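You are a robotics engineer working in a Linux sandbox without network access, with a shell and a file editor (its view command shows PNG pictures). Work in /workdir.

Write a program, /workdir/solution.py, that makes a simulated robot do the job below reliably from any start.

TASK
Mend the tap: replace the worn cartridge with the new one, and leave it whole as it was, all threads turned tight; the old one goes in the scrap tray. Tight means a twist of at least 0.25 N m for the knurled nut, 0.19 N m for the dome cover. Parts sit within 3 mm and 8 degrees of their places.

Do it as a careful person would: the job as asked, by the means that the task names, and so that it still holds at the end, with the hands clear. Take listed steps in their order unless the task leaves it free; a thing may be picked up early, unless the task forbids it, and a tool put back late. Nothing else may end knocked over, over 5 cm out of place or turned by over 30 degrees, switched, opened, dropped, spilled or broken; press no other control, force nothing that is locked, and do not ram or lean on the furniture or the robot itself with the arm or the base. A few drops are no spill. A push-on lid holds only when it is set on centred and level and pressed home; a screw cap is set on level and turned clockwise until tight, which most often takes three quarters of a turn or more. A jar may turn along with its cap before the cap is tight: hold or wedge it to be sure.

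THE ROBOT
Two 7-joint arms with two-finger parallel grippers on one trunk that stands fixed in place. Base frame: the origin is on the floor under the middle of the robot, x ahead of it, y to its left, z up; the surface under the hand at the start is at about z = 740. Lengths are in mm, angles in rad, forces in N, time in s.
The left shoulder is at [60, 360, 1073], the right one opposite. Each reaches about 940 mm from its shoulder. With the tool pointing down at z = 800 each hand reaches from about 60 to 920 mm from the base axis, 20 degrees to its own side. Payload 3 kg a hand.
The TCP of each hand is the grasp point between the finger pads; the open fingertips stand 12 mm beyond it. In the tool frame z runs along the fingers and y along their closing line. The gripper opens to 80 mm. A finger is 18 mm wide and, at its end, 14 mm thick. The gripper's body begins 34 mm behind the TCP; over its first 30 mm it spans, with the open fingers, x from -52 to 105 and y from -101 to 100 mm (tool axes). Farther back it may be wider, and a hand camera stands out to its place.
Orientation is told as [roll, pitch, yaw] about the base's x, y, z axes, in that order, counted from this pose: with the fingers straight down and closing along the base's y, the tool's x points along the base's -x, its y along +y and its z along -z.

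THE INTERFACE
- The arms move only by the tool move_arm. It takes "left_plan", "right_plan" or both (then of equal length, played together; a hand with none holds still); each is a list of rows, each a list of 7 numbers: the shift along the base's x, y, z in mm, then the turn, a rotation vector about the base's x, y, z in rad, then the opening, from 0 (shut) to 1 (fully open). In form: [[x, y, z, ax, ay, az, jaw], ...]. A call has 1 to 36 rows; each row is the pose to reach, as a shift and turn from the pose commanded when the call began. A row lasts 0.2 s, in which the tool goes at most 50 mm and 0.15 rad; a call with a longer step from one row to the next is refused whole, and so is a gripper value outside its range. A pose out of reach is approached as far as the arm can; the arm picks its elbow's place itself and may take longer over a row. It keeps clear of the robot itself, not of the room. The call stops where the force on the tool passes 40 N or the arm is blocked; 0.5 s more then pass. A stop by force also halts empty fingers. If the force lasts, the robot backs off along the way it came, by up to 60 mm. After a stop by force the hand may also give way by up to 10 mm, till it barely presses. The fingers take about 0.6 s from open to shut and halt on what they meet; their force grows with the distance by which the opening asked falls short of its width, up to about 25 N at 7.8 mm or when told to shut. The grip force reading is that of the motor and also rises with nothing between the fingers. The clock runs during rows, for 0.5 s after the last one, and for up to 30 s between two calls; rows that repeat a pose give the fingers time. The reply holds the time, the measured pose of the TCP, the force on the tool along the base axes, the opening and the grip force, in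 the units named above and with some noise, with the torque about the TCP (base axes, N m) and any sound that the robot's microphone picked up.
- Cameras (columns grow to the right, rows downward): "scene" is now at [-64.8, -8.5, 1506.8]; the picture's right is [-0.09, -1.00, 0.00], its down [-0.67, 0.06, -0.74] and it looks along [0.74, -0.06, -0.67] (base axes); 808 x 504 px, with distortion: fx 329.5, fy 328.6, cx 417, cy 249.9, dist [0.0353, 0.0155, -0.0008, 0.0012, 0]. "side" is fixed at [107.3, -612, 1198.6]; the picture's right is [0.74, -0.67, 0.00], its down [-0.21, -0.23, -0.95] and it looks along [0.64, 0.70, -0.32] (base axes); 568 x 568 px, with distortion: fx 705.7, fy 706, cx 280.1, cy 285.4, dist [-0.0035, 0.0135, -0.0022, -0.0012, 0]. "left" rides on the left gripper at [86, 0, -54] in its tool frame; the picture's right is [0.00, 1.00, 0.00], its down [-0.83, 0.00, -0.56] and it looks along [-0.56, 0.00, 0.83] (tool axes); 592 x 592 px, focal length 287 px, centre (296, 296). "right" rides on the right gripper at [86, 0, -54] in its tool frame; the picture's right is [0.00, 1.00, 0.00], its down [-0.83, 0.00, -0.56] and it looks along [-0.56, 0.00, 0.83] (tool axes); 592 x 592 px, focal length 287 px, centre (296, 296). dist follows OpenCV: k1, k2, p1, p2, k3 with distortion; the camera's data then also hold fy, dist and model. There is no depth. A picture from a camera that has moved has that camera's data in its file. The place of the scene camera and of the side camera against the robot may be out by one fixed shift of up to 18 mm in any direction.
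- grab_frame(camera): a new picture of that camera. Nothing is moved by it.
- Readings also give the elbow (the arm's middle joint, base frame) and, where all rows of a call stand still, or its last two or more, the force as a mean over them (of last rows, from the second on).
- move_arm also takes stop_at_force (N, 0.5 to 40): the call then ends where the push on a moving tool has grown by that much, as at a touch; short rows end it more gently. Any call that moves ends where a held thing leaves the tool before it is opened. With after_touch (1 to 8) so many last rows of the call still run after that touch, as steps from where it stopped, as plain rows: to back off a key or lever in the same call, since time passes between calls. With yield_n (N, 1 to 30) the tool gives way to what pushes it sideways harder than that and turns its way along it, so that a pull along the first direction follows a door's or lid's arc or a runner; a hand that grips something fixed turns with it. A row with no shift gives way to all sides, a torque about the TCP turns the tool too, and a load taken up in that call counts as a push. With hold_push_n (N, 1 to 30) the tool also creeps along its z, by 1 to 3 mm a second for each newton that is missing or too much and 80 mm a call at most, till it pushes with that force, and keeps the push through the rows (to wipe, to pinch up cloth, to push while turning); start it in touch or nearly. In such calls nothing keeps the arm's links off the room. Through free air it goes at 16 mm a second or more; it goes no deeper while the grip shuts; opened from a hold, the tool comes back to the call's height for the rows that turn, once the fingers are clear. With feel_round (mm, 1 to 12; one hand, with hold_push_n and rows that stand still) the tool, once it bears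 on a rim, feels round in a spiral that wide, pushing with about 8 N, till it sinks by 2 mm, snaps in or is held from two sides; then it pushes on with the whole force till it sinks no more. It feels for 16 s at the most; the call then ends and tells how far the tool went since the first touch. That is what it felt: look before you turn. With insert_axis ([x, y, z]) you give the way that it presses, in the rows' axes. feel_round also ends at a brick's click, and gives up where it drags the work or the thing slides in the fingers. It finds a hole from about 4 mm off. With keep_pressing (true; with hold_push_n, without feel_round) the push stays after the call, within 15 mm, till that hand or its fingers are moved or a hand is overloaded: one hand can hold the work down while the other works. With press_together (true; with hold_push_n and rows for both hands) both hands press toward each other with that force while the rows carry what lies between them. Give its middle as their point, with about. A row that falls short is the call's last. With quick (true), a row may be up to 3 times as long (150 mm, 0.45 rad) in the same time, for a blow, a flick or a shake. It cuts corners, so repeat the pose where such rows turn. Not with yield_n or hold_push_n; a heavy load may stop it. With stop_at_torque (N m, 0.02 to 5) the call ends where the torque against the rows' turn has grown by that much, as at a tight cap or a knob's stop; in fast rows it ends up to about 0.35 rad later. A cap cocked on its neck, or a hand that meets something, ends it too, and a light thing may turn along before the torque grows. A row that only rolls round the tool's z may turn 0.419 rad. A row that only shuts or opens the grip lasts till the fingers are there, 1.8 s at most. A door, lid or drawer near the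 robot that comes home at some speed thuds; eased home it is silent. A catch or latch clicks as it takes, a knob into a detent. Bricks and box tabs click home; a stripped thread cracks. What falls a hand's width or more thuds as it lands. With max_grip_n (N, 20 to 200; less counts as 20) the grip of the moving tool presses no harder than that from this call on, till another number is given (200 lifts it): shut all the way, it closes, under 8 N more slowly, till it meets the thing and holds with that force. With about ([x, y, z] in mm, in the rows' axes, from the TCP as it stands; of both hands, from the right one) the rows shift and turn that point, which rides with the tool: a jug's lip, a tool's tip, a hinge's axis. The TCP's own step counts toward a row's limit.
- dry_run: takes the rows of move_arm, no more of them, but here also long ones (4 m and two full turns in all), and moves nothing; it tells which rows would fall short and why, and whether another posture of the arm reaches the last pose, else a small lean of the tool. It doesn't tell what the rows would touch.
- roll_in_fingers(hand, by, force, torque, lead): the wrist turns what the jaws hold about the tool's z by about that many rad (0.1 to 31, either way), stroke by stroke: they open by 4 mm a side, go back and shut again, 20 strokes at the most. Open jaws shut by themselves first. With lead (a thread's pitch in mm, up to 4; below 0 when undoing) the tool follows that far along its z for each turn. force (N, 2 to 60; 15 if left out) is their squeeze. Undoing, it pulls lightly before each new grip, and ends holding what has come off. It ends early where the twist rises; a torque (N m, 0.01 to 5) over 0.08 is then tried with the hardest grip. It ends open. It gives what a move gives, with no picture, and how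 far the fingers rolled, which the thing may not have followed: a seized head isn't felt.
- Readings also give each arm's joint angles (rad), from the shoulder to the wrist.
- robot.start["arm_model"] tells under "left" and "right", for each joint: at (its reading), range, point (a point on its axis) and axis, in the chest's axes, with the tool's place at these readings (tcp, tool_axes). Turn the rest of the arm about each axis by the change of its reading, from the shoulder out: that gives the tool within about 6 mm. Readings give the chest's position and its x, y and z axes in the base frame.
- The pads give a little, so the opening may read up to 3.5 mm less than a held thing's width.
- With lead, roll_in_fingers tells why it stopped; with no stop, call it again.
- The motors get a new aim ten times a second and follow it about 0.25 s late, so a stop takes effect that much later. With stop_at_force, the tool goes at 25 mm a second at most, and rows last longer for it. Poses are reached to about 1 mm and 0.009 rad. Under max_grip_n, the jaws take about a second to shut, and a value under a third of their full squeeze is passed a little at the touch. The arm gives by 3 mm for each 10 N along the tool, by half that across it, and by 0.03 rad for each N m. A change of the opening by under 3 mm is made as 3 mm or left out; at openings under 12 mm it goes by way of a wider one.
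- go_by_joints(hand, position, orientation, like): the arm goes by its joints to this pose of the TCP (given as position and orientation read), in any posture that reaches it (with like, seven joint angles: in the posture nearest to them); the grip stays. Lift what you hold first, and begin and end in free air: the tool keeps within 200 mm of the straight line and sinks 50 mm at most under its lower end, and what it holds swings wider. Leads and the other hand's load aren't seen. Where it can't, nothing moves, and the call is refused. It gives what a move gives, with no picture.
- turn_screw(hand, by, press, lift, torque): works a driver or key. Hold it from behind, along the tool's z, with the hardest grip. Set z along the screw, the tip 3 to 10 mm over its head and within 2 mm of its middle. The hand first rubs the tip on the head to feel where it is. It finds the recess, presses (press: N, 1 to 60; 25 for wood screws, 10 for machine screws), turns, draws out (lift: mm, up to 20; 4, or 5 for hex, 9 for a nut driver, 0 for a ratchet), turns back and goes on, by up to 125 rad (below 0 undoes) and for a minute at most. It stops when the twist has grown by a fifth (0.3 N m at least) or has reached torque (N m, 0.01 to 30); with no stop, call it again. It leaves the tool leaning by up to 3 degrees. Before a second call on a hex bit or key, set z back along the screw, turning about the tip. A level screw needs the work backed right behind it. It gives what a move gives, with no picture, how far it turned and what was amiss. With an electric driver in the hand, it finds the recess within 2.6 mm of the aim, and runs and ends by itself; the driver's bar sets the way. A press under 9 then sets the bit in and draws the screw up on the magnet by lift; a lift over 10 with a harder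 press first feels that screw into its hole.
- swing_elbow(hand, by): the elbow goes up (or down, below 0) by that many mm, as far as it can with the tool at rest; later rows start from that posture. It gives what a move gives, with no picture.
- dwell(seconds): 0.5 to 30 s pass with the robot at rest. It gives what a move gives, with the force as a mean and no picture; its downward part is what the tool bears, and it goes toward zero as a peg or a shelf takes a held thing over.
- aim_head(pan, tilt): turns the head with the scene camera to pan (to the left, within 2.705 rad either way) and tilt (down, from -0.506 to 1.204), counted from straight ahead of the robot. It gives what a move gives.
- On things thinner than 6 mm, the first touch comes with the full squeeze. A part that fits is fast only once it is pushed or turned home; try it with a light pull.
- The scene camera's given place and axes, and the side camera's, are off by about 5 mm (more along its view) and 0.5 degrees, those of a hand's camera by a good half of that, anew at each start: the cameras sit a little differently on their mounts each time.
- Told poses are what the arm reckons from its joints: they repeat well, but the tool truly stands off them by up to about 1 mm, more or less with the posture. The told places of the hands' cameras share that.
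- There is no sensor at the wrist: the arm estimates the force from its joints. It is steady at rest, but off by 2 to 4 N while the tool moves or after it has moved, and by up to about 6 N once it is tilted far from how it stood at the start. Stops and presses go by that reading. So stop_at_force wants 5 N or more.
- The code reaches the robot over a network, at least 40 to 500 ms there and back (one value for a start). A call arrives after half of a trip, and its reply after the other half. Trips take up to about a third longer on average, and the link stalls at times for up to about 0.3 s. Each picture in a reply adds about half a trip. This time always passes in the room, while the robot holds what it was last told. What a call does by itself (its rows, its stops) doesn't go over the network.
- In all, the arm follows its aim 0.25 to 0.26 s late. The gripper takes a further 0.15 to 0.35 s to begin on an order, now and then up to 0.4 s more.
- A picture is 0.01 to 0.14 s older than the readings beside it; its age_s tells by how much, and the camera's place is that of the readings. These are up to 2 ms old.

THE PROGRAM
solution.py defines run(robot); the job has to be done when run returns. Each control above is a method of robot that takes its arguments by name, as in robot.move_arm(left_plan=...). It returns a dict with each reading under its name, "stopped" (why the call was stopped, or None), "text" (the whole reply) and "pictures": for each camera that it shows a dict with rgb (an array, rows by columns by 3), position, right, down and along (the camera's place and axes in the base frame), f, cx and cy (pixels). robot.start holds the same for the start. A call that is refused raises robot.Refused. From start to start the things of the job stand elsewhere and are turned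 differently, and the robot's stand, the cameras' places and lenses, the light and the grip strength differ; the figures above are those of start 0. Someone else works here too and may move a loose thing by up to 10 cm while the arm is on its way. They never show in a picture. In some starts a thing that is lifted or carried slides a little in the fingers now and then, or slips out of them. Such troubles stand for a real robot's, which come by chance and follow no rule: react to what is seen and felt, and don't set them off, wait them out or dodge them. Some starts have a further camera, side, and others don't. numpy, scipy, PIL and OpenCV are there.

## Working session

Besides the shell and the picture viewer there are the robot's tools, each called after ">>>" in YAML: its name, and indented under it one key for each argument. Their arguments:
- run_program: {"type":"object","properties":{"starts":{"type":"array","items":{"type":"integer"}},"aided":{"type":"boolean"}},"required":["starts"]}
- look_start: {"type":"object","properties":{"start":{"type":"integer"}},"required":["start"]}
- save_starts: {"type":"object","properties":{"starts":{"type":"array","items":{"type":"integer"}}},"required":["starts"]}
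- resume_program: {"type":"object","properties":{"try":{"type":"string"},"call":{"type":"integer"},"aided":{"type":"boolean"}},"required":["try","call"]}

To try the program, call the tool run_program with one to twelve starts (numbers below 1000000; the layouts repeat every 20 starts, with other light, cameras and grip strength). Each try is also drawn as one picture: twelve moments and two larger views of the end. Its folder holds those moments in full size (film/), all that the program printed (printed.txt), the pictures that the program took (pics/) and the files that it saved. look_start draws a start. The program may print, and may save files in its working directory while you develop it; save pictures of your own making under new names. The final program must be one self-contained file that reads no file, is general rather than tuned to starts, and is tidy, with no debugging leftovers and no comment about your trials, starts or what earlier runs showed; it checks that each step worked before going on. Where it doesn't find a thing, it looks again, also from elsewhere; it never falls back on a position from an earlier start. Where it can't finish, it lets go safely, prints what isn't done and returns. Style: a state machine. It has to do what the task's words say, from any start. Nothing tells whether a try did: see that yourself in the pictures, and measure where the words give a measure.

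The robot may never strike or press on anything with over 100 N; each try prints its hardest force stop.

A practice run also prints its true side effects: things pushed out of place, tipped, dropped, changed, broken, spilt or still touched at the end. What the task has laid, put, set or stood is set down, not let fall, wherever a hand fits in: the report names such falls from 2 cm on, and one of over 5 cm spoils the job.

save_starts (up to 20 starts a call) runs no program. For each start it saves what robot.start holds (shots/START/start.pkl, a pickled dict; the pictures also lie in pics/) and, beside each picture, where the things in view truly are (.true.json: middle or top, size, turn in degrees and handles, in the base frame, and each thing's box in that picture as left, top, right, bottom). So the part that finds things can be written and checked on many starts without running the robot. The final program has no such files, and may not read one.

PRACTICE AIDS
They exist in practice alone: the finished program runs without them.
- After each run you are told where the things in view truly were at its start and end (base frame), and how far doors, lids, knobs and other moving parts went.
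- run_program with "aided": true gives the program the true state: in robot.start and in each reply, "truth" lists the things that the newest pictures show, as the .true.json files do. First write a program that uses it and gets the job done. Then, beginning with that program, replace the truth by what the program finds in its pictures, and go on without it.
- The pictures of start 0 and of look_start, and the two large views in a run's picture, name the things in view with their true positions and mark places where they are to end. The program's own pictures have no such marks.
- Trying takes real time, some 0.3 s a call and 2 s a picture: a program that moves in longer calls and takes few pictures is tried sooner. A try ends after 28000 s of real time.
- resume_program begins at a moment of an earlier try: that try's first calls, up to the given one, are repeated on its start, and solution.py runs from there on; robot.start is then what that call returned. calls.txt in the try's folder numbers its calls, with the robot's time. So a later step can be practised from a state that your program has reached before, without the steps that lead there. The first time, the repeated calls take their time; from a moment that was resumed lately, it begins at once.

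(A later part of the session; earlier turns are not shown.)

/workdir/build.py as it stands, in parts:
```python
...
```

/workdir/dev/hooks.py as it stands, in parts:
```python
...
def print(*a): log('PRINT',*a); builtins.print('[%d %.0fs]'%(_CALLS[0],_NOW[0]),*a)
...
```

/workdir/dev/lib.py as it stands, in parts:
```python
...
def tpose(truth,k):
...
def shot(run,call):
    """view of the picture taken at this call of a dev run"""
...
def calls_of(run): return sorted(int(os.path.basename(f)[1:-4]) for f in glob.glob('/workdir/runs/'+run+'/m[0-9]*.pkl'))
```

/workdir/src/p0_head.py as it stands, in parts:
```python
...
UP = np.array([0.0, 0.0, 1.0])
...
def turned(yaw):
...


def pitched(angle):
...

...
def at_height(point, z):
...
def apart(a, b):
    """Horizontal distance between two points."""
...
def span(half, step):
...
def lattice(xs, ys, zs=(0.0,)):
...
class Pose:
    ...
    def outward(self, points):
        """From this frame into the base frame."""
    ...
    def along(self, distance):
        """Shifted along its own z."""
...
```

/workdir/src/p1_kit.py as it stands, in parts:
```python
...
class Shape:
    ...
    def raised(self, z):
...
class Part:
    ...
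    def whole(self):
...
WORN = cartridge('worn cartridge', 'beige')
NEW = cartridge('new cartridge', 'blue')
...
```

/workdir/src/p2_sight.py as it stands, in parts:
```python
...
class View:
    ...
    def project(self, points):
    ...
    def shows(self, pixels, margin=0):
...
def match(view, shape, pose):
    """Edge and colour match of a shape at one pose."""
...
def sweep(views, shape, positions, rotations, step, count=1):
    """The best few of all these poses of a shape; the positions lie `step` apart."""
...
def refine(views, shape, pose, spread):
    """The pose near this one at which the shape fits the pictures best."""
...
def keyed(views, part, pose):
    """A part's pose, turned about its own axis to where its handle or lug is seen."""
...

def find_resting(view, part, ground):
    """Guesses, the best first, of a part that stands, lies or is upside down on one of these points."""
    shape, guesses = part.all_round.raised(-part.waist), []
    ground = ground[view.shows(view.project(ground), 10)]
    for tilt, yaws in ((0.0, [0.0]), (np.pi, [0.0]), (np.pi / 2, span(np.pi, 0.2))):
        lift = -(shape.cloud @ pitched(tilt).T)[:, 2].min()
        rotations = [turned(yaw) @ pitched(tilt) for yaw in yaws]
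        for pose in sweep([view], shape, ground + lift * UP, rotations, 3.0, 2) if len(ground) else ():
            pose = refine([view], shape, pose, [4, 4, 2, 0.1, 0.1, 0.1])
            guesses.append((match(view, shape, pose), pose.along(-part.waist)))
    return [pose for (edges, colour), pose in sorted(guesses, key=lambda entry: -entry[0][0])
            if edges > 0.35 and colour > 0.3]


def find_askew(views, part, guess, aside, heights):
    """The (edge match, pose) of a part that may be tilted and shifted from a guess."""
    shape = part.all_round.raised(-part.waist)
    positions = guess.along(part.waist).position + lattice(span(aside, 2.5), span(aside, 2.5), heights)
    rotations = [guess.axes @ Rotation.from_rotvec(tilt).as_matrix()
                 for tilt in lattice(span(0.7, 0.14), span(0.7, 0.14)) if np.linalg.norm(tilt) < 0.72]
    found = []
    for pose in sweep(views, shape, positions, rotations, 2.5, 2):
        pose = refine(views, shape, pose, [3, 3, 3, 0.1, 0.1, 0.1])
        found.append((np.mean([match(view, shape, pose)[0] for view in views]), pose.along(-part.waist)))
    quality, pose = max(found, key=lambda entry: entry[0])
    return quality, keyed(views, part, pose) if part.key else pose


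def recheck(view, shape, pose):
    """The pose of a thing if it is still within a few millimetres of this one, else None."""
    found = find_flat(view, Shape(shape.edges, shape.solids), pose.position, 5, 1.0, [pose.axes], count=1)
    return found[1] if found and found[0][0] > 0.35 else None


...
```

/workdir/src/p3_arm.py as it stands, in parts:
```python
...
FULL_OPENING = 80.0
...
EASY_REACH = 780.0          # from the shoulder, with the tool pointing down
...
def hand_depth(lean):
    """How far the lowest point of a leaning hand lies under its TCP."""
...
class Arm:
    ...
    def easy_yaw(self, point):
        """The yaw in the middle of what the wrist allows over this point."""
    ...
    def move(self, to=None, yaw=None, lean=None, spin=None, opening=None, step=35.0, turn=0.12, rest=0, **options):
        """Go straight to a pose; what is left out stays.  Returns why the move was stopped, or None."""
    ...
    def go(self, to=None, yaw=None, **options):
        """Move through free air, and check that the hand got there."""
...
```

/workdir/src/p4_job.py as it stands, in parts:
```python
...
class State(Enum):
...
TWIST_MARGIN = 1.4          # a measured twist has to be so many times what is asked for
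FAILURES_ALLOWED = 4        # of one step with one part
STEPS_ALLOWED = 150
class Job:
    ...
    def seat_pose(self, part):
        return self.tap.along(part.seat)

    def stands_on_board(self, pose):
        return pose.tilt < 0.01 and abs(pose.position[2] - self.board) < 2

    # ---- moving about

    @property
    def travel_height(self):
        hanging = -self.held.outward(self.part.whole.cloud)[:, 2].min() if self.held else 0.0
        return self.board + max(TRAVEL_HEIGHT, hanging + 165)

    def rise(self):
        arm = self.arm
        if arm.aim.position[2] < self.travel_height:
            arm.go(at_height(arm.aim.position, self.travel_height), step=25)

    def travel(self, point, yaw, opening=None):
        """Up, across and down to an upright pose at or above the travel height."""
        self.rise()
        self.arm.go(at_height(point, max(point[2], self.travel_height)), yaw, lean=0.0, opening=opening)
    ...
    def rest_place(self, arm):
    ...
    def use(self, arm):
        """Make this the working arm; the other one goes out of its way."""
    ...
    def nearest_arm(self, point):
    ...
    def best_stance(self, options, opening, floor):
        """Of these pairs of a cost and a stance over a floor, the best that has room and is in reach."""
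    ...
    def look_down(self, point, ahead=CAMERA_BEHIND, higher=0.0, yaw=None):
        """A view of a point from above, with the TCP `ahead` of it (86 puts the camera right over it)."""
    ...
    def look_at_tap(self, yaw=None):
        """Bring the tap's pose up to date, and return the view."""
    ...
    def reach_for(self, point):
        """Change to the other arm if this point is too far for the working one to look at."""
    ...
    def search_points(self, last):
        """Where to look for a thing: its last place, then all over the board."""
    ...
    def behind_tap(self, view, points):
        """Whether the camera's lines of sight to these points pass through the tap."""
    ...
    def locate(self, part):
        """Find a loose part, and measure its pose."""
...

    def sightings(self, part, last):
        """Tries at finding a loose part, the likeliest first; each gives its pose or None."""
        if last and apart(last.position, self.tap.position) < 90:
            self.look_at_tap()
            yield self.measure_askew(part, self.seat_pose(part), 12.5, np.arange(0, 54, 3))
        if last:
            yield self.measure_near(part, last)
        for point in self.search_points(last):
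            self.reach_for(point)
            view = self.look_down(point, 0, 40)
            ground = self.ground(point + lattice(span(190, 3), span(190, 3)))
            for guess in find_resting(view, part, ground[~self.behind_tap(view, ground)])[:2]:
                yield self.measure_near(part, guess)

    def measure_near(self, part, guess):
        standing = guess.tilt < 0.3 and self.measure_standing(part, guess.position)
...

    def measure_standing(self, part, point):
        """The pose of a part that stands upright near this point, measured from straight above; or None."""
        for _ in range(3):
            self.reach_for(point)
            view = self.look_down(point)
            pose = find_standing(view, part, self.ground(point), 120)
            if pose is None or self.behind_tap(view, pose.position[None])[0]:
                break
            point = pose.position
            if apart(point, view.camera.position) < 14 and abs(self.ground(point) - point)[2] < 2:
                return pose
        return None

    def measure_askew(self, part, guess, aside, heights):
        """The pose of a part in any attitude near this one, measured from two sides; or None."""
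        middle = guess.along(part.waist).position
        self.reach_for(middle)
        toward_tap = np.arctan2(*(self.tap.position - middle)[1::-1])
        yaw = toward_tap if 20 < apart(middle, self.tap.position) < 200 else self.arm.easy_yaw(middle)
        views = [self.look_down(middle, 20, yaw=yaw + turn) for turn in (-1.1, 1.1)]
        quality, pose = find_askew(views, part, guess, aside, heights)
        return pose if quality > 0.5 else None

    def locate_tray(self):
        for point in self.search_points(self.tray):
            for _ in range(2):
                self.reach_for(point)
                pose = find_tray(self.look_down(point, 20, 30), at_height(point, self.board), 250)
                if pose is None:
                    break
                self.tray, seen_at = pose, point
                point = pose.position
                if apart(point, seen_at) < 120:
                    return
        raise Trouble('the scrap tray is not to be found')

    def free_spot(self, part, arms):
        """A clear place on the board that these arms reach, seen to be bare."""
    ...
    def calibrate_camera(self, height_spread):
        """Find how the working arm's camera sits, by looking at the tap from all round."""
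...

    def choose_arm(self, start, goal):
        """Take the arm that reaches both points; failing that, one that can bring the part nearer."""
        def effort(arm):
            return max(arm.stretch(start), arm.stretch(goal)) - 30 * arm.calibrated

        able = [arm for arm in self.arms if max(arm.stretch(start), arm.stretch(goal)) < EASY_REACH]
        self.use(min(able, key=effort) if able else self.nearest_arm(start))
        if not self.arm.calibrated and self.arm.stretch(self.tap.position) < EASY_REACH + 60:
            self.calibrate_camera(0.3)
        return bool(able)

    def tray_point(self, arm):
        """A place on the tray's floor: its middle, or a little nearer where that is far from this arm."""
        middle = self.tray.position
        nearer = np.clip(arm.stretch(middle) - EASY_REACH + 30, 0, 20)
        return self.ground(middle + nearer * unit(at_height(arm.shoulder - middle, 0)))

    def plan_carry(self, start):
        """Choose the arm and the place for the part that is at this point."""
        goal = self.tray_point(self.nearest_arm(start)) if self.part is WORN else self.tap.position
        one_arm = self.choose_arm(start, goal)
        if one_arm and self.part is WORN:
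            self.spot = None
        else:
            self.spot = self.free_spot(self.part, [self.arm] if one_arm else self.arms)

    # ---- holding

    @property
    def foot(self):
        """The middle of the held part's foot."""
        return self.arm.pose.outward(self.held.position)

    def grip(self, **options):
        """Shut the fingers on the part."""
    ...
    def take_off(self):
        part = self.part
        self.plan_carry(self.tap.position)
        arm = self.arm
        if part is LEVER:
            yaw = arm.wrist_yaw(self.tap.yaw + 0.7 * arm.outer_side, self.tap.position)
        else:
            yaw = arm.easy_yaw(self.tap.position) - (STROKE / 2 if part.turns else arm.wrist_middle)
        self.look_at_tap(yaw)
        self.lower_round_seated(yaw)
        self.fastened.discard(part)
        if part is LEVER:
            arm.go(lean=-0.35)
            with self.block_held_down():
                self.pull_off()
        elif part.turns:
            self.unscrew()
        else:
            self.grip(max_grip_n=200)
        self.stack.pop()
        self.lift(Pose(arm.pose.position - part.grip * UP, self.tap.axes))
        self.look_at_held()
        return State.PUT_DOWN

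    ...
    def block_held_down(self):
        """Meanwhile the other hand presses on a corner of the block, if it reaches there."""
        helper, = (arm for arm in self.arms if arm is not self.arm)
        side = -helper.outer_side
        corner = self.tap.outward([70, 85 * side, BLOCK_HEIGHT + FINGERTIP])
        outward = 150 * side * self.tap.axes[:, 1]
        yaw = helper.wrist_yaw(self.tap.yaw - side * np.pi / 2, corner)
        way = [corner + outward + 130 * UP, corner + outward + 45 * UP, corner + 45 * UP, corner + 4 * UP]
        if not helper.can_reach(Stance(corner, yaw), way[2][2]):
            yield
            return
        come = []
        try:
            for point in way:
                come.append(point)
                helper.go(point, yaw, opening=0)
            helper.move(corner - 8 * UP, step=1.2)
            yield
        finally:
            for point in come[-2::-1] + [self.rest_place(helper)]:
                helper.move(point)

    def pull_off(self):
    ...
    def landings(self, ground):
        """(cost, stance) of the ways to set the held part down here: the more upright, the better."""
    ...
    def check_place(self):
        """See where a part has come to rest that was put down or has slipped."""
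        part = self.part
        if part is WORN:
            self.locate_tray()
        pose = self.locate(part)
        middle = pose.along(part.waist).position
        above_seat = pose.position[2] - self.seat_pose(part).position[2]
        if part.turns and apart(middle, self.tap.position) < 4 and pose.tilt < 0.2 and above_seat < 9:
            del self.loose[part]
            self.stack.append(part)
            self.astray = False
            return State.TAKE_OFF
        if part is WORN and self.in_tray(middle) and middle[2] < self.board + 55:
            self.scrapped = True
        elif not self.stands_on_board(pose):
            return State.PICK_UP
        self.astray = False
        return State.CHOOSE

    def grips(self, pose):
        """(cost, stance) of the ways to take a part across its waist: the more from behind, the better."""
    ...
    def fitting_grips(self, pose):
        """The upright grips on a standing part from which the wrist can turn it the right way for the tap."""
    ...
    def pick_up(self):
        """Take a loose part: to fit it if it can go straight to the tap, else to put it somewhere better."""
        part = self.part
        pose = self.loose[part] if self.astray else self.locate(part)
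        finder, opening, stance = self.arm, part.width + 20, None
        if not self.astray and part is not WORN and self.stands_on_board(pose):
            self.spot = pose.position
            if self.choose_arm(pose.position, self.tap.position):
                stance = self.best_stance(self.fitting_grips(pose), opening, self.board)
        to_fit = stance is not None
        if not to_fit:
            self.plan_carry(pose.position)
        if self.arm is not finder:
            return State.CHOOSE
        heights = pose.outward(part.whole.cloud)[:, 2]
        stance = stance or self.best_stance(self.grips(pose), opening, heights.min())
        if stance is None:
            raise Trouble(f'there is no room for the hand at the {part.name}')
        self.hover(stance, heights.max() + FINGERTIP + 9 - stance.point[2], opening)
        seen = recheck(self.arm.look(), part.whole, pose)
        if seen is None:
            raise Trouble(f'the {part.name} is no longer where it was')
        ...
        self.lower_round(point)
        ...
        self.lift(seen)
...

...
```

```bash
cd /workdir && python - <<'E'
p='src/p4_job.py'; s=open(p).read()
def rep(a,b):
    global s
    assert a in s,a
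    s=s.replace(a,b)
rep('''        finder, opening, stance = self.arm, part.width + 20, None
        if not self.astray and part is not WORN and self.stands_on_board(pose):
            self.spot = pose.position
            if self.choose_arm(pose.position, self.tap.position):
                stance = self.best_stance(self.fitting_grips(pose), opening, self.board)
        to_fit = stance is not None
        if not to_fit:
            self.plan_carry(pose.position)
        if self.arm is not finder:
            return State.CHOOSE
        heights = pose.outward(part.whole.cloud)[:, 2]
        stance = stance or self.best_stance(self.grips(pose), opening, heights.min())
        if stance is None:
''','''        finder, opening, stance = self.arm, part.width + 20, None
        one_arm = self.choose_arm(pose.position)
        if self.arm is not finder:
            pose = self.locate(part)
        heights = pose.outward(part.whole.cloud)[:, 2]
        if one_arm and part is not WORN and not self.astray and self.stands_on_board(pose):
            stance = self.best_stance(self.fitting_grips(pose), opening, self.board)
        to_fit = stance is not None
        self.spot = pose.position if to_fit else self.choose_spot(one_arm)
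        stance = stance or self.best_stance(self.grips(pose), opening, heights.min())
        if stance is None:
''')
a=s.index("    def choose_arm("); b=s.index("    def tray_point(")
s=s[:a]+'''    def choose_arm(self, start):
        """Take the arm for the part at this point.  True if it also reaches where the part is to go."""
        def stretch(arm):
            goal = self.tray_point(arm) if self.part is WORN else self.tap.position
            return max(arm.stretch(start), arm.stretch(goal))

        able = [arm for arm in self.arms if stretch(arm) < EASY_REACH]
        self.use(min(able, key=lambda arm: stretch(arm) - 30 * arm.calibrated, default=self.nearest_arm(start)))
        if not self.arm.calibrated and self.arm.stretch(self.tap.position) < EASY_REACH + 60:
            self.calibrate_camera(0.3)
        return bool(able)

'''+s[b:]
a=s.index("    def plan_carry("); b=s.index("    # ---- holding")
s=s[:a]+'''    def choose_spot(self, one_arm):
        """Where the part is to be put down: the tray, a place aside, or one for the other arm to go on from."""
        if not one_arm:
            return self.free_spot(self.part, self.arms)
        return None if self.part is WORN else self.free_spot(self.part, [self.arm])

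'''+s[b:]
rep("        self.plan_carry(self.tap.position)\n","        self.spot = self.choose_spot(self.choose_arm(self.tap.position))\n")
rep("""        if part is WORN:
            self.locate_tray()
        pose = self.locate(part)""","""        if part is WORN and apart(self.loose[part].position, self.tray.position) < 150:
            self.locate_tray()
        pose = self.locate(part)""")
rep("""            self.look_at_tap()
            yield self.measure_askew(part, self.seat_pose""","""            yield self.measure_askew(part, self.seat_pose""")
rep("""            for point in come[-2::-1] + [self.rest_place(helper)]:
                helper.move(point)
""","""            for point in come[-2::-1]:
                helper.move(point)
            helper.move(self.rest_place(helper), 0.0, opening=FULL_OPENING)
""")
rep("FAILURES_ALLOWED = 4 ","FAILURES_ALLOWED = 5 ")
open(p,'w').write(s)
E
python build.py dev
cat > /tmp/t.py <<'E'
exec(open('/workdir/dev/lib.py').read())
for l in (0,.3,.6,.85,-.3,-.5,-.6,-.7,-.8): print(l,round(hand_depth(l),1),end='; ')
print()
for r in ['017_start%d'%i for i in (0,2,3,4,8,15)]:
    cs=calls_of(r)
    for c in cs[:12]:
        v=shot(r,c)
        if v.tap is None or not v.truth or v.hand.position[2]<980: continue
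        try: t=tpose(v.truth,'new')
        except KeyError: continue
        if apart(t.position,v.hand.position)>170: continue
        g=at_height(v.hand.position,752)+lattice(span(190,3),span(190,3)); t0=time.time()
        G=find_resting(v,NEW,g); print(r,c,'%.1fs'%(time.time()-t0),[(round(apart(p.position,t.position)),round(p.tilt,1),np.round(match(v,NEW.all_round,p),2).tolist()) for p in G])
E
python /tmp/t.py
```

```text
1761 lines
0 12.0; 0.3 14.1; 0.6 15.0; 0.85 16.6; -0.3 14.1; -0.5 14.8; -0.6 18.5; -0.7 29.2; -0.8 39.7; 
017_start0 7 1.3s [(3, 0.0, [0.71, 0.76]), (18, 1.7, [0.62, 0.5]), (40, 1.6, [0.47, 0.5]), (1, 3.0, [0.37, 0.5]), (24, 0.1, [0.38, 0.47])]
017_start0 8 1.3s [(3, 0.0, [0.69, 0.82]), (17, 1.6, [0.46, 0.5]), (23, 0.1, [0.41, 0.47]), (40, 1.6, [0.42, 0.5]), (1, 3.0, [0.38, 0.5])]
017_start0 12 1.3s [(4, 0.0, [0.83, 0.53]), (18, 3.1, [0.47, 0.5]), (22, 1.7, [0.44, 0.75]), (39, 1.6, [0.39, 0.5])]
017_start0 14 1.2s [(2, 0.0, [0.73, 0.39]), (18, 1.5, [0.51, 0.5])]
017_start0 16 0.8s [(2, 0.0, [0.8, 0.58]), (19, 1.6, [0.47, 0.75])]
017_start0 30 0.8s [(1, 0.0, [0.75, 0.65]), (12, 3.1, [0.58, 0.75]), (16, 1.6, [0.48, 0.75])]
017_start0 37 0.8s [(1, 0.0, [0.79, 0.76]), (13, 3.1, [0.46, 0.5]), (3, 3.0, [0.4, 0.75])]
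017_start2 30 0.8s [(2, 0.0, [0.84, 0.88]), (12, 3.1, [0.53, 0.5]), (4, 3.0, [0.39, 0.6])]
017_start2 36 0.8s [(2, 0.0, [0.86, 0.88]), (11, 3.1, [0.56, 0.5]), (1, 3.1, [0.47, 0.5]), (13, 0.0, [0.37, 0.53])]
017_start3 7 0.9s [(4, 0.1, [0.7, 0.67]), (21, 1.5, [0.59, 0.5]), (9, 3.0, [0.43, 0.5]), (42, 0.3, [0.38, 0.44])]
017_start3 8 0.8s [(30, 3.0, [0.81, 0.5]), (4, 0.1, [0.7, 0.61]), (21, 1.5, [0.59, 0.5]), (23, 1.6, [0.53, 0.5]), (9, 3.0, [0.43, 0.5]), (41, 0.3, [0.39, 0.44])]
017_start3 12 0.8s [(3, 0.0, [0.74, 0.78]), (21, 1.6, [0.52, 0.75]), (27, 3.0, [0.45, 0.6]), (38, 0.2, [0.36, 0.44])]
017_start3 14 0.8s [(5, 0.1, [0.72, 0.82]), (31, 3.0, [0.63, 0.5]), (22, 1.6, [0.56, 0.5]), (22, 1.6, [0.49, 0.5])]
017_start3 30 0.8s [(4, 0.1, [0.78, 0.83]), (20, 3.0, [0.5, 0.4]), (14, 1.6, [0.46, 1.0]), (14, 1.6, [0.45, 0.5])]
017_start3 36 0.8s [(3, 0.0, [0.8, 0.74]), (15, 1.6, [0.49, 1.0]), (10, 3.1, [0.45, 0.5]), (2, 3.1, [0.42, 0.6])]
017_start4 7 0.8s [(3, 0.0, [0.65, 0.33]), (15, 1.6, [0.53, 0.5]), (25, 1.7, [0.49, 0.5]), (14, 3.0, [0.44, 0.5])]
017_start4 8 0.8s [(2, 0.0, [0.69, 0.41]), (15, 1.6, [0.54, 0.5]), (25, 1.7, [0.47, 0.5])]
017_start4 10 0.8s [(2, 0.0, [0.82, 0.68])]
017_start4 12 0.8s [(3, 0.0, [0.71, 0.5])]
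017_start4 14 0.8s [(24, 1.6, [0.47, 0.5])]
017_start4 16 0.7s [(30, 1.5, [0.41, 0.5]), (13, 0.1, [0.35, 0.39])]
017_start4 30 0.7s [(3, 0.0, [0.74, 0.63]), (15, 1.6, [0.49, 0.75])]
017_start4 36 0.8s [(1, 0.0, [0.78, 0.72])]
017_start8 14 0.8s [(2, 0.0, [0.76, 0.88]), (29, 3.0, [0.57, 0.5]), (17, 1.6, [0.51, 0.5]), (6, 0.1, [0.47, 0.65]), (39, 1.5, [0.4, 0.76]), (13, 3.1, [0.39, 0.5])]
017_start8 30 0.7s [(2, 0.0, [0.81, 0.76]), (21, 3.0, [0.55, 0.5]), (13, 1.5, [0.52, 0.75]), (9, 3.0, [0.35, 0.5])]
017_start8 36 0.8s [(2, 0.0, [0.82, 0.82]), (16, 1.6, [0.46, 0.75])]
017_start15 30 0.8s [(1, 0.0, [0.78, 0.76]), (10, 3.1, [0.58, 0.5])]
017_start15 36 0.8s [(1, 0.0, [0.82, 0.76]), (5, 3.0, [0.38, 0.75])]
```

```bash
cd /workdir && python - <<'E'
p='src/p2_sight.py'; s=open(p).read()
a=s.index("def find_resting("); b=s.index("def recheck(")
s=s[:a]+'''def find_resting(view, part, ground):
    """Where a part seems to stand, lie or be upside down on these points: its middles, the likeliest first."""
    shape, found = part.all_round.raised(-part.middle), []
    ground = ground[view.shows(view.project(ground), 10)]
    for tilt, yaws in ((0.0, [0.0]), (np.pi, [0.0]), (np.pi / 2, span(np.pi, 0.2))):
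        lift = -(shape.cloud @ pitched(tilt).T)[:, 2].min()
        rotations = [turned(yaw) @ pitched(tilt) for yaw in yaws]
        for pose in sweep([view], shape, ground + lift * UP, rotations, 3.0, 2) if len(ground) else ():
            pose = refine([view], shape, pose, [4, 4, 2, 0.1, 0.1, 0.1])
            found.append((*match(view, shape, pose), pose.position))
    middles = []
    for edges, colour, middle in sorted(found, key=lambda entry: -entry[0]):
        if edges > 0.4 and colour > 0.3 and all(apart(middle, other) > 30 for other in middles):
            middles.append(middle)
    return middles


def find_askew(views, part, middles):
    """The (edge match, pose) of a part in any attitude with its middle at one of these points."""
    shape, found = part.all_round.raised(-part.middle), []
    rotations = [turned(yaw) @ pitched(tilt) for tilt in np.linspace(0, np.pi, 17)
                 for yaw in np.linspace(0, 2 * np.pi, 1 + int(31 * np.sin(tilt)), endpoint=False)]
    for rotations in ([axes for axes in rotations if axes[2, 2] > 0], [axes for axes in rotations if axes[2, 2] <= 0]):
        for pose in sweep(views, shape, middles, rotations, 3.0, 2):
            pose = refine(views, shape, pose, [3, 3, 3, 0.1, 0.1, 0.1])
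            found.append((np.mean([match(view, shape, pose)[0] for view in views]), pose.along(-part.middle)))
    quality, pose = max(found, key=lambda entry: entry[0])
    return quality, keyed(views, part, pose) if part.key else pose


'''+s[b:]
open(p,'w').write(s)
p='src/p1_kit.py'; s=open(p).read()
s=s.replace('''    @property
    def all_round(self):''','''    @property
    def middle(self):
        return float(self.shape.edges[:, 2].mean())

    @property
    def all_round(self):''')
open(p,'w').write(s)
p='src/p4_job.py'; s=open(p).read()
a=s.index("    def sightings("); b=s.index("    def measure_standing(")
s=s[:a]+'''    def sightings(self, part, last):
        """Tries at finding a loose part, the likeliest first; each gives its pose or None."""
        if last and apart(last.position, self.tap.position) < 90:
            yield self.measure_askew(part, self.seat_pose(part).along(part.middle).position, 54)
        if last and last.tilt < 0.3:
            yield self.measure_standing(part, last.position)
        for point in self.search_points(last):
            self.reach_for(point)
            view = self.look_down(point, 0, 40)
            ground = self.ground(point + lattice(span(190, 3), span(190, 3)))
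            for middle in find_resting(view, part, ground[~self.behind_tap(view, ground)])[:2]:
                yield self.measure_standing(part, middle)
                yield self.measure_askew(part, self.ground(middle) + 6 * UP, 30)

'''+s[b:]
a=s.index("    def measure_askew("); b=s.index("    def locate_tray(")
s=s[:a]+'''    def measure_askew(self, part, point, higher):
        """The pose of a part in any attitude near this point or somewhat higher, seen from two sides; or None."""
        self.reach_for(point)
        toward_tap = np.arctan2(*(self.tap.position - point)[1::-1])
        yaw = toward_tap if 20 < apart(point, self.tap.position) < 200 else self.arm.easy_yaw(point)
        views = [self.look_down(point, 20, yaw=yaw + turn) for turn in (-1.1, 1.1)]
        quality, pose = find_askew(views, part, point + lattice(span(15, 3), span(15, 3), np.arange(0, higher, 3)))
        return pose if quality > 0.5 else None

'''+s[b:]
open(p,'w').write(s)
E
python build.py dev
```

```text
1763 lines
```

>>> run_program:
  starts: [0,1,5,6,7,9,10,11,12,15,19,13]
  aided: true

```text
start 0: the program ran to its end; ended at 922 s after 513 calls; force stops 0; side effects: none; picture: runs/019_start0/film.png
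truly, at the start (base frame, mm): new cartridge middle [652.0, -59.0, 788.0], turned 171.0 degrees; dome cover middle [690.0, 95.0, 869.0], turned -90.0 degrees; mixer lever middle [651.0, 95.0, 902.0], turned -90.0 degrees; scrap top [670.0, -235.0, 756.0], turned -90.0 degrees; scrap tray middle [670.0, -235.0, 766.0], turned -90.0 degrees; grey work shorts middle [899.0, -179.0, 773.0], its own corners (two of the hem, then the upper outer ends) [[853.0, -169.0, 741.0], [862.0, -298.0, 741.0], [966.0, -298.0, 746.0], [992.0, -149.0, 742.0]], the middle of its top edge [919.0, -255.0, 741.0], 18% lying open; old mixer tap middle [626.0, 95.0, 810.0], turned -90.0 degrees; tap kit board middle [620.0, 95.0, 746.0], turned -90.0 degrees
truly, at the end (base frame, mm): new cartridge middle [689.0, 94.0, 866.0], turned -89.0 degrees; dome cover middle [691.0, 93.0, 869.0], turned 15.0 degrees; mixer lever middle [652.0, 91.0, 902.0], turned -87.0 degrees; worn cartridge middle [666.0, -236.0, 792.0], turned -103.0 degrees; scrap top [670.0, -235.0, 756.0], turned -90.0 degrees; folded work shorts middle [652.0, -536.0, 764.0], turned -89.0 degrees; folded work shorts middle [634.0, -551.0, 748.0], turned -91.0 degrees
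[306 562s] PICK_UP: the knurled nut is no longer where it was
[390 714s] The knurled nut is tight at 0.51 N m.
[469 849s] The dome cover is tight at 0.34 N m.
[513 922s] The tap is mended.

start 1: the program ran to its end; ended at 717 s after 463 calls; force stops 0; side effects: none; picture: runs/019_start1/film.png
truly, at the start (base frame, mm): new cartridge middle [721.0, -97.0, 788.0], turned -50.0 degrees; dome cover middle [690.0, 45.0, 869.0], turned -90.0 degrees; mixer lever middle [651.0, 45.0, 902.0], turned -90.0 degrees; scrap top [670.0, -285.0, 756.0], turned -90.0 degrees; scrap tray middle [670.0, -285.0, 766.0], turned -90.0 degrees; old mixer tap middle [626.0, 45.0, 810.0], turned -90.0 degrees; grey work shorts middle [899.0, -229.0, 773.0], its own corners (two of the hem, then the upper outer ends) [[853.0, -219.0, 741.0], [862.0, -348.0, 741.0], [966.0, -348.0, 746.0], [992.0, -199.0, 742.0]], the middle of its top edge [919.0, -305.0, 741.0], 18% lying open
truly, at the end (base frame, mm): new cartridge middle [691.0, 44.0, 866.0], turned -92.0 degrees; dome cover middle [692.0, 44.0, 869.0], turned 20.0 degrees; mixer lever middle [652.0, 44.0, 902.0], turned -90.0 degrees; worn cartridge middle [668.0, -283.0, 792.0], turned -100.0 degrees; scrap top [670.0, -285.0, 756.0], turned -90.0 degrees; folded work shorts middle [652.0, -586.0, 764.0], turned -89.0 degrees; folded work shorts middle [634.0, -601.0, 748.0], turned -91.0 degrees
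[358 560s] The knurled nut is tight at 0.65 N m.
[419 657s] The dome cover is tight at 0.31 N m.
[463 717s] The tap is mended.

start 5: the program ran to its end; ended at 554 s after 299 calls; force stops 0; side effects: none; picture: runs/019_start5/film.png
truly, at the start (base frame, mm): new cartridge middle [565.0, -155.0, 788.0], turned 151.0 degrees; dome cover middle [690.0, 95.0, 869.0], turned -90.0 degrees; mixer lever middle [651.0, 95.0, 902.0], turned -90.0 degrees; scrap top [670.0, -235.0, 756.0], turned -90.0 degrees; old mixer tap middle [626.0, 95.0, 810.0], turned -90.0 degrees; tap kit board middle [620.0, 95.0, 746.0], turned -90.0 degrees; scrap tray middle [670.0, -235.0, 766.0], turned -90.0 degrees
truly, at the end (base frame, mm): new cartridge middle [565.0, -155.0, 788.0], turned 151.0 degrees; dome cover middle [690.0, 95.0, 869.0], turned -89.0 degrees; mixer lever middle [601.0, 321.0, 765.0], turned -36.0 degrees; worn cartridge middle [689.0, 95.0, 866.0], turned -90.0 degrees; scrap top [670.0, -235.0, 756.0], turned -90.0 degrees; folded work shorts middle [652.0, -536.0, 764.0], turned -89.0 degrees; folded work shorts middle [634.0, -550.0, 748.0], turned -91.0 degrees
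[80 123s] PUT_DOWN: a part has slipped out of the left hand
[127 229s] PICK_UP: something is in the way of the fingers at the lever
[154 277s] PICK_UP: something is in the way of the fingers at the lever
[180 327s] PICK_UP: something is in the way of the fingers at the lever
[203 371s] PICK_UP: the lever is no longer where it was
[269 492s] PICK_UP: something is in the way of the fingers at the lever
[297 548s] PICK_UP: something is in the way of the fingers at the lever
[299 554s] Not done: the new cartridge is not fast in its place; the knurled nut is not fast in its place; the dome cover is not fast in its place; the lever is not fast in its place; the worn cartridge is not in the scrap tray.

start 6: the program ran to its end; ended at 619 s after 440 calls; force stops 0; side effects: none; picture: runs/019_start6/film.png
truly, at the start (base frame, mm): new cartridge middle [434.0, 36.0, 788.0], turned -102.0 degrees; dome cover middle [590.0, 245.0, 869.0], turned -90.0 degrees; mixer lever middle [551.0, 245.0, 902.0], turned -90.0 degrees; scrap top [570.0, 43.0, 756.0], turned -46.0 degrees; old mixer tap middle [526.0, 245.0, 810.0], turned -90.0 degrees; scrap tray middle [570.0, 43.0, 766.0], turned -46.0 degrees; tap kit board middle [520.0, 245.0, 746.0], turned -90.0 degrees
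truly, at the end (base frame, mm): new cartridge middle [590.0, 245.0, 866.0], turned -90.0 degrees; dome cover middle [592.0, 245.0, 869.0], turned 15.0 degrees; mixer lever middle [552.0, 245.0, 902.0], turned -89.0 degrees; worn cartridge middle [568.0, 45.0, 792.0], turned -112.0 degrees; scrap top [570.0, 43.0, 756.0], turned -46.0 degrees; folded work shorts middle [552.0, -386.0, 764.0], turned -89.0 degrees; folded work shorts middle [534.0, -400.0, 748.0], turned -91.0 degrees; old mixer tap middle [528.0, 245.0, 810.0], turned -90.0 degrees; tap kit board middle [520.0, 245.0, 746.0], turned -90.0 degrees
[336 476s] The knurled nut is tight at 0.40 N m.
[398 567s] The dome cover is tight at 0.52 N m.
[440 619s] The tap is mended.

start 7: the program ran to its end; ended at 755 s after 481 calls; force stops 0; side effects: none; picture: runs/019_start7/film.png
truly, at the start (base frame, mm): new cartridge middle [504.0, 5.0, 788.0], turned 45.0 degrees; dome cover middle [640.0, 195.0, 869.0], turned -90.0 degrees; mixer lever middle [601.0, 195.0, 902.0], turned -90.0 degrees; scrap top [620.0, -135.0, 756.0], turned -90.0 degrees; old mixer tap middle [576.0, 195.0, 810.0], turned -90.0 degrees; tap kit board middle [570.0, 195.0, 746.0], turned -90.0 degrees; scrap tray middle [620.0, -135.0, 766.0], turned -90.0 degrees; tap leaflet middle [881.0, 287.0, 873.0], turned -93.0 degrees
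truly, at the end (base frame, mm): new cartridge middle [640.0, 197.0, 866.0], turned -89.0 degrees; dome cover middle [642.0, 196.0, 869.0], turned 19.0 degrees; mixer lever middle [602.0, 195.0, 902.0], turned -89.0 degrees; worn cartridge middle [620.0, -136.0, 792.0], turned -120.0 degrees; scrap top [621.0, -135.0, 756.0], turned -90.0 degrees; folded work shorts middle [602.0, -436.0, 764.0], turned -89.0 degrees; folded work shorts middle [584.0, -450.0, 748.0], turned -91.0 degrees
[284 457s] PICK_UP: the knurled nut is no longer where it was
[366 586s] The knurled nut is tight at 0.67 N m.
[437 694s] The dome cover is tight at 0.31 N m.
[481 754s] The tap is mended.

start 9: the program ran to its end; ended at 739 s after 474 calls; force stops 0; side effects: none; picture: runs/019_start9/film.png
truly, at the start (base frame, mm): new cartridge middle [688.0, -99.0, 788.0], turned -125.0 degrees; dome cover middle [690.0, 95.0, 869.0], turned -90.0 degrees; mixer lever middle [651.0, 95.0, 902.0], turned -90.0 degrees; scrap top [670.0, -235.0, 756.0], turned -90.0 degrees; scrap tray middle [670.0, -235.0, 766.0], turned -90.0 degrees; old mixer tap middle [626.0, 95.0, 810.0], turned -90.0 degrees; tap kit board middle [620.0, 95.0, 746.0], turned -90.0 degrees; grey work shorts middle [899.0, -179.0, 773.0], its own corners (two of the hem, then the upper outer ends) [[853.0, -169.0, 741.0], [862.0, -298.0, 741.0], [966.0, -298.0, 746.0], [992.0, -149.0, 742.0]], the middle of its top edge [919.0, -255.0, 741.0], 18% lying open; folded work shorts middle [652.0, -536.0, 764.0], turned -89.0 degrees
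truly, at the end (base frame, mm): new cartridge middle [690.0, 95.0, 866.0], turned -87.0 degrees; dome cover middle [691.0, 94.0, 869.0], turned 24.0 degrees; mixer lever middle [652.0, 93.0, 902.0], turned -88.0 degrees; worn cartridge middle [666.0, -236.0, 792.0], turned -102.0 degrees; scrap top [670.0, -235.0, 756.0], turned -90.0 degrees; folded work shorts middle [652.0, -536.0, 764.0], turned -89.0 degrees; folded work shorts middle [634.0, -551.0, 748.0], turned -91.0 degrees
[368 587s] The knurled nut is tight at 0.38 N m.
[432 682s] The dome cover is tight at 0.29 N m.
[474 739s] The tap is mended.

start 10: the program ran to its end; ended at 761 s after 454 calls; force stops 0; side effects: none; picture: runs/019_start10/film.png
truly, at the start (base frame, mm): new cartridge middle [528.0, 85.0, 788.0], turned -132.0 degrees; dome cover middle [640.0, 245.0, 869.0], turned -90.0 degrees; mixer lever middle [601.0, 245.0, 902.0], turned -90.0 degrees; scrap top [620.0, -85.0, 756.0], turned -90.0 degrees; scrap tray middle [620.0, -85.0, 766.0], turned -90.0 degrees; old mixer tap middle [576.0, 245.0, 810.0], turned -90.0 degrees; tap kit board middle [570.0, 245.0, 746.0], turned -90.0 degrees
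truly, at the end (base frame, mm): new cartridge middle [641.0, 246.0, 866.0], turned -91.0 degrees; dome cover middle [643.0, 246.0, 869.0], turned 12.0 degrees; mixer lever middle [604.0, 244.0, 902.0], turned -87.0 degrees; worn cartridge middle [621.0, -83.0, 792.0], turned -125.0 degrees; scrap top [621.0, -85.0, 756.0], turned -90.0 degrees; folded work shorts middle [602.0, -386.0, 764.0], turned -89.0 degrees; folded work shorts middle [584.0, -400.0, 748.0], turned -91.0 degrees
[345 589s] The knurled nut is tight at 0.69 N m.
[407 692s] The dome cover is tight at 0.47 N m.
[454 761s] The tap is mended.

start 11: the program ran to its end; ended at 764 s after 457 calls; force stops 0; side effects: none; picture: runs/019_start11/film.png
truly, at the start (base frame, mm): new cartridge middle [610.0, 30.0, 788.0], turned -74.0 degrees; dome cover middle [590.0, 195.0, 869.0], turned -90.0 degrees; mixer lever middle [551.0, 195.0, 902.0], turned -90.0 degrees; scrap top [495.0, -70.0, 756.0], turned 76.0 degrees; scrap tray middle [495.0, -70.0, 766.0], turned 76.0 degrees; old mixer tap middle [526.0, 195.0, 810.0], turned -90.0 degrees; tap leaflet middle [852.0, 273.0, 873.0], turned -88.0 degrees; tap kit board middle [520.0, 195.0, 746.0], turned -90.0 degrees
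truly, at the end (base frame, mm): new cartridge middle [590.0, 196.0, 866.0], turned -90.0 degrees; dome cover middle [592.0, 195.0, 869.0], turned 15.0 degrees; mixer lever middle [552.0, 194.0, 902.0], turned -87.0 degrees; worn cartridge middle [492.0, -68.0, 792.0], turned -119.0 degrees; scrap top [495.0, -70.0, 756.0], turned 76.0 degrees; folded work shorts middle [552.0, -436.0, 764.0], turned -89.0 degrees; folded work shorts middle [534.0, -450.0, 748.0], turned -91.0 degrees
[345 582s] The knurled nut is tight at 0.39 N m.
[410 692s] The dome cover is tight at 0.80 N m.
[457 764s] The tap is mended.

start 12: the program ran to its end; ended at 5789 s after 2661 calls; force stops 2, the hardest at 40 N; side effects: none; picture: runs/019_start12/film.png
truly, at the start (base frame, mm): new cartridge middle [483.0, 34.0, 788.0], turned 92.0 degrees; dome cover middle [640.0, 195.0, 869.0], turned -90.0 degrees; mixer lever middle [601.0, 195.0, 902.0], turned -90.0 degrees; scrap top [582.0, 0.0, 756.0], turned 90.0 degrees; scrap tray middle [582.0, 0.0, 766.0], turned 90.0 degrees; old mixer tap middle [576.0, 195.0, 810.0], turned -90.0 degrees; tap kit board middle [570.0, 195.0, 746.0], turned -90.0 degrees; grey work shorts middle [849.0, -79.0, 773.0], its own corners (two of the hem, then the upper outer ends) [[803.0, -69.0, 741.0], [812.0, -198.0, 741.0], [916.0, -198.0, 746.0], [942.0, -49.0, 742.0]], the middle of its top edge [869.0, -155.0, 741.0], 18% lying open; folded work shorts middle [602.0, -436.0, 764.0], turned -89.0 degrees
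truly, at the end (base frame, mm): new cartridge middle [420.0, 358.0, 788.0], turned -101.0 degrees; knurled nut middle [537.0, 475.0, 759.0], turned -88.0 degrees; dome cover middle [597.0, 375.0, 764.0], turned -175.0 degrees; mixer lever middle [514.0, 363.0, 769.0], turned 27.0 degrees; worn cartridge middle [575.0, -1.0, 792.0], turned -42.0 degrees; scrap top [580.0, -1.0, 756.0], turned 90.0 degrees; folded work shorts middle [602.0, -436.0, 764.0], turned -89.0 degrees; folded work shorts middle [584.0, -451.0, 748.0], turned -91.0 degrees
[128 200s] TAKE_OFF: a part has slipped out of the left hand
[909 1826s] PUT_DOWN: a part has slipped out of the left hand
[1433 2974s] SEAT: a part has slipped out of the left hand
[2661 5789s] Not done: the new cartridge is not fast in its place; the knurled nut is not fast in its place; the dome cover is not fast in its place; the lever is not fast in its place.

start 15: the program ran to its end; ended at 690 s after 481 calls; force stops 0; side effects: none; picture: runs/019_start15/film.png
truly, at the start (base frame, mm): new cartridge middle [502.0, -138.0, 788.0], turned 141.0 degrees; dome cover middle [640.0, 45.0, 869.0], turned -90.0 degrees; mixer lever middle [601.0, 45.0, 902.0], turned -90.0 degrees; scrap top [620.0, -285.0, 756.0], turned -90.0 degrees; old mixer tap middle [576.0, 45.0, 810.0], turned -90.0 degrees; scrap tray middle [620.0, -285.0, 766.0], turned -90.0 degrees; tap kit board middle [570.0, 45.0, 746.0], turned -90.0 degrees; tap leaflet middle [895.0, 132.0, 873.0], turned -81.0 degrees
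truly, at the end (base frame, mm): new cartridge middle [639.0, 47.0, 866.0], turned -90.0 degrees; dome cover middle [641.0, 47.0, 869.0], turned 16.0 degrees; mixer lever middle [602.0, 45.0, 902.0], turned -88.0 degrees; worn cartridge middle [618.0, -286.0, 792.0], turned -102.0 degrees; scrap top [620.0, -285.0, 756.0], turned -90.0 degrees; folded work shorts middle [602.0, -586.0, 764.0], turned -89.0 degrees; folded work shorts middle [584.0, -600.0, 748.0], turned -91.0 degrees; scrap tray middle [620.0, -285.0, 766.0], turned -90.0 degrees
[369 540s] The knurled nut is tight at 0.40 N m.
[431 630s] The dome cover is tight at 0.33 N m.
[481 690s] The tap is mended.

start 19: the program ran to its end; ended at 734 s after 488 calls; force stops 0; side effects: none; picture: runs/019_start19/film.png
truly, at the start (base frame, mm): new cartridge middle [552.0, -157.0, 788.0], turned 135.0 degrees; dome cover middle [690.0, 95.0, 869.0], turned -90.0 degrees; mixer lever middle [651.0, 95.0, 902.0], turned -90.0 degrees; scrap top [687.0, -138.0, 756.0], turned -161.0 degrees; scrap tray middle [687.0, -138.0, 766.0], turned -161.0 degrees; old mixer tap middle [626.0, 95.0, 810.0], turned -90.0 degrees; tap kit board middle [620.0, 95.0, 746.0], turned -90.0 degrees
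truly, at the end (base frame, mm): new cartridge middle [689.0, 96.0, 866.0], turned -86.0 degrees; dome cover middle [690.0, 95.0, 869.0], turned 22.0 degrees; mixer lever middle [651.0, 94.0, 902.0], turned -89.0 degrees; worn cartridge middle [686.0, -139.0, 792.0], turned -102.0 degrees; scrap top [687.0, -138.0, 756.0], turned -161.0 degrees; folded work shorts middle [652.0, -536.0, 764.0], turned -89.0 degrees; folded work shorts middle [634.0, -551.0, 748.0], turned -91.0 degrees
[372 572s] The knurled nut is tight at 0.53 N m.
[444 675s] The dome cover is tight at 0.30 N m.
[488 734s] The tap is mended.

start 13: the program ran to its end; ended at 662 s after 467 calls; force stops 0; side effects: none; picture: runs/019_start13/film.png
truly, at the start (base frame, mm): new cartridge middle [465.0, -184.0, 788.0], turned -12.0 degrees; dome cover middle [640.0, 45.0, 869.0], turned -90.0 degrees; mixer lever middle [601.0, 45.0, 902.0], turned -90.0 degrees; scrap top [579.0, -144.0, 756.0], turned 83.0 degrees; scrap tray middle [579.0, -144.0, 766.0], turned 83.0 degrees; old mixer tap middle [576.0, 45.0, 810.0], turned -90.0 degrees; grey work shorts middle [849.0, -229.0, 773.0], its own corners (two of the hem, then the upper outer ends) [[803.0, -219.0, 741.0], [812.0, -348.0, 741.0], [916.0, -348.0, 746.0], [942.0, -199.0, 742.0]], the middle of its top edge [869.0, -305.0, 741.0], 18% lying open; tap leaflet middle [885.0, 154.0, 873.0], turned -88.0 degrees; tap kit board middle [570.0, 45.0, 746.0], turned -90.0 degrees
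truly, at the end (base frame, mm): new cartridge middle [641.0, 46.0, 866.0], turned -83.0 degrees; dome cover middle [642.0, 46.0, 869.0], turned -15.0 degrees; mixer lever middle [603.0, 44.0, 903.0], turned -88.0 degrees; worn cartridge middle [577.0, -143.0, 792.0], turned -82.0 degrees; scrap top [579.0, -144.0, 756.0], turned 83.0 degrees; folded work shorts middle [602.0, -586.0, 764.0], turned -89.0 degrees; folded work shorts middle [584.0, -601.0, 748.0], turned -91.0 degrees
[365 524s] The knurled nut is tight at 0.56 N m.
[424 610s] The dome cover is tight at 0.35 N m.
[467 662s] The tap is mended.
```

```bash
cd /workdir && grep -vE "^ +[0-9]+ +[0-9.]+    (move|picture)" runs/019_start12/log.txt | sed -n '18,75p' | cut -c1-210
```

```text
  82  132.1 STATE CHECK_PLACE lever left
  85  133.6 LOCATE lever [501.5 394.8 752.4] yaw -62.1 tilt 0.0 ERR [ 1.3 -0.2  0.4] 0.9 truetilt 0
  85  133.6 STATE CHOOSE lever left
  85  133.6 STATE TAKE_OFF dome cover left
  88  135.2 SPOT [600.7 374.3 752.6]
  91  139.2 TAP [640.5 194.5 752.6] yaw -179.9 tilt 0.0 ERR [ 0.5 -0.5  0.6] 0.1 truetilt 0 [0.75, 0.83]
 128  200.0 PRINT TAKE_OFF: a part has slipped out of the left hand
 128  200.0 STATE RECOVER dome cover left
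 130  201.9 STATE CHOOSE dome cover left
 130  201.9 STATE CHECK_PLACE dome cover left
 136  211.4 ASKEW 0.81 dome cover [640.8 194.9 860.2] axis [-0.01, -0.0, 1.0] tilt 0 mid [640.7 194.9 872.7] | truth {'centre': [640.0, 195.0, 872.0], 'tilt': 0, 'foot_top_z': [859.0, 884.0]}
 136  211.4 LOCATE dome cover [640.8 194.9 860.2] yaw 5.3 tilt 0.4 ERR [ 0.8 -0.1  1.2] 85.3 truetilt 0
 136  211.4 STATE TAKE_OFF dome cover left
 139  235.3 SPOT [600.2 374.5 752.6]
 142  240.2 TAP [640.6 194.1 752.6] yaw -180.0 tilt 0.0 ERR [ 0.6 -0.9  0.6] 0.0 truetilt 0 [0.69, 0.83]
 156  263.8 TRUTH MOVED old mixer tap [576.0, 195.0, 810.0] -90.0 -> [616.0, 136.0, 810.0] -22.0 0
 156  263.8 HELD dome cover False [0.7 0.3 3.4] tilt 0.4 | [641.7 195.  912.4] yaw -180.0 tilt 0.4 ERR [ 0.7 -0.   1.4] 54.0 truetilt 0
 156  263.8 STATE PUT_DOWN dome cover left
 157  263.8 STANCE (array([599.4, 374.4, 764.4]), np.float64(-0.4), np.float64(0.0))
 161  268.7 HELD dome cover False [0.5 0.9 3.2] tilt 0.5 | [600.4 375.2 797.9] yaw 149.1 tilt 0.6 ERR [0.4 0.2 0.9] 54.1 truetilt 0
 168  280.8 STATE CHECK_PLACE dome cover left
 171  282.0 LOCATE dome cover [601.1 373.5 752.4] yaw 0.0 tilt 0.0 ERR [ 1.1 -0.5  0.4] -95.0 truetilt 0
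 171  282.0 STATE CHOOSE dome cover left
 171  282.0 STATE TAKE_OFF knurled nut left
 174  284.4 SPOT [540.6 474.1 752.6]
 177  288.4 TAP [641.4 195.1 752.6] yaw -176.2 tilt 0.0 ERR [ 1.4 -0.3  0.6] -64.2 truetilt 0 [0.49, 0.83]
 227  365.4 HELD knurled nut True [1.4 0.3 0.2] tilt 0.8 | [642.7 195.7 908.6] yaw -176.3 tilt 1.0 ERR [-0.3 -0.3  1.6] -90.3 truetilt 1
 227  365.4 STATE PUT_DOWN knurled nut left
 228  365.4 STANCE (array([540.1, 475.3, 766.2]), np.float64(-1.4), np.float64(0.0))
 232  371.7 HELD knurled nut True [-0.1  1.2 -0.4] tilt 0.8 | [540.7 475.8 797.1] yaw 95.8 tilt 0.9 ERR [0.7 0.8 1.1] -87.2 truetilt 1
 239  383.6 STATE CHECK_PLACE knurled nut left
 242  384.9 LOCATE knurled nut [540.7 473.8 752.7] yaw 0.0 tilt 0.0 ERR [ 0.7 -0.2  0.7] 178.0 truetilt 0
 242  384.9 STATE CHOOSE knurled nut left
 242  384.9 STATE TAKE_OFF worn cartridge left
 245  388.2 TAP [641.7 195.1 752.6] yaw 179.5 tilt 0.0 ERR [ 0.7 -0.2  0.6] -68.5 truetilt 0 [0.52, 0.75]
 251  396.8 HELD worn cartridge True [ 0.8  0.4 -0.4] tilt 0.6 | [641.7 195.9 873.6] yaw 179.9 tilt 0.6 ERR [ 1.1 -0.5 -0.4] -67.1 truetilt 0
 251  396.8 STATE PUT_DOWN worn cartridge left
 255  400.9 TRAY [581.4  -0.3 752.4] yaw 89.3 tilt 0.0 ERR [-1.6  0.7  0.4] 89.3 truetilt 0
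 256  400.9 STANCE (array([580.5,  -0.2, 809.2]), np.float64(-0.6), np.float64(0.0))
 259  404.6 HELD worn cartridge True [ 0.9  0.9 -0.6] tilt 0.3 | [581.6  -0.4 801.9] yaw 163.9 tilt 0.3 ERR [ 0.6 -0.5 -0.1] -65.1 truetilt 0
 267  417.5 STATE CHECK_PLACE worn cartridge left
 270  418.6 TRAY [584.   -0.5 752.5] yaw 90.9 tilt 0.0 ERR [1.  0.5 0.5] 90.9 truetilt 0
 273  420.7 LOCATE worn cartridge [579.1  -1.4 756.6] yaw -132.1 tilt 0.0 ERR [ 0.1 -0.5  0.6] -0.1 truetilt 0
 273  420.7 STATE CHOOSE worn cartridge left
 273  420.7 STATE PICK_UP new cartridge left
 277  424.0 LOCATE new cartridge [482.7  33.8 752.6] yaw 2.2 tilt 0.0 ERR [ 0.2 -0.2  0.6] 0.2 truetilt 0
 278  424.0 STANCE (array([482.7,  33.8, 804.6]), np.float64(-0.36), 0.0)
 287  435.0 HELD new cartridge True [ 1.1  1.  -0.1] tilt 0.6 | [483.8  33.8 764.5] yaw 1.7 tilt 0.6 ERR [ 1.3 -0.1  0.5] -1.3 truetilt 0
 287  435.0 STATE SEAT new cartridge left
 288  435.0    dry left hand would fall short: row 4, 5, 6 (row 4: joint 2, 7 at its end (1 is at the shoulder); short by 2.0 mm and 0.105 rad; another posture of the arm reaches the last pose)
 292  443.3 TAP [641.6 195.2 752.6] yaw 175.3 tilt 0.0 ERR [0.5 0.3 0.6] -71.7 truetilt 0 [0.47, 1.0]
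 295  446.1 HELD new cartridge True [-0.9 -0.7  0.2] tilt 0.7 | [643.5 194.5 876. ] yaw 175.9 tilt 0.5 ERR [ 0.  -0.5  1. ] -4.1 truetilt 0
 312  505.2 SINK False foot [-2.4  1.4  6.7]
 318  510.2 TAP [640.7 195.2 752.6] yaw 174.2 tilt 0.0 ERR [-0.3 -0.7  0.6] -72.8 truetilt 0 [0.48, 0.92]
 321  512.6 HELD new cartridge True [-2.7 -0.6  2. ] tilt 2.9 | [646.7 191.9 878.5] yaw 175.9 tilt 3.1 ERR [ 3.2 -2.2  3.5] -8.1 truetilt 5
 338  558.5 SINK False foot [ 3.4 -2.2  7. ]
 344  563.8 TAP [640.8 195.7 752.6] yaw 174.4 tilt 0.0 ERR [-0.2 -0.2  0.6] -72.6 truetilt 0 [0.48, 1.0]
 347  566.4 HELD new cartridge True [-1.7 -1.2  1.4] tilt 0.9 | [642.4 196.3 875.5] yaw 175.3 tilt 0.4 ERR [-0.1  0.2  0.5] -8.7 truetilt 1
```

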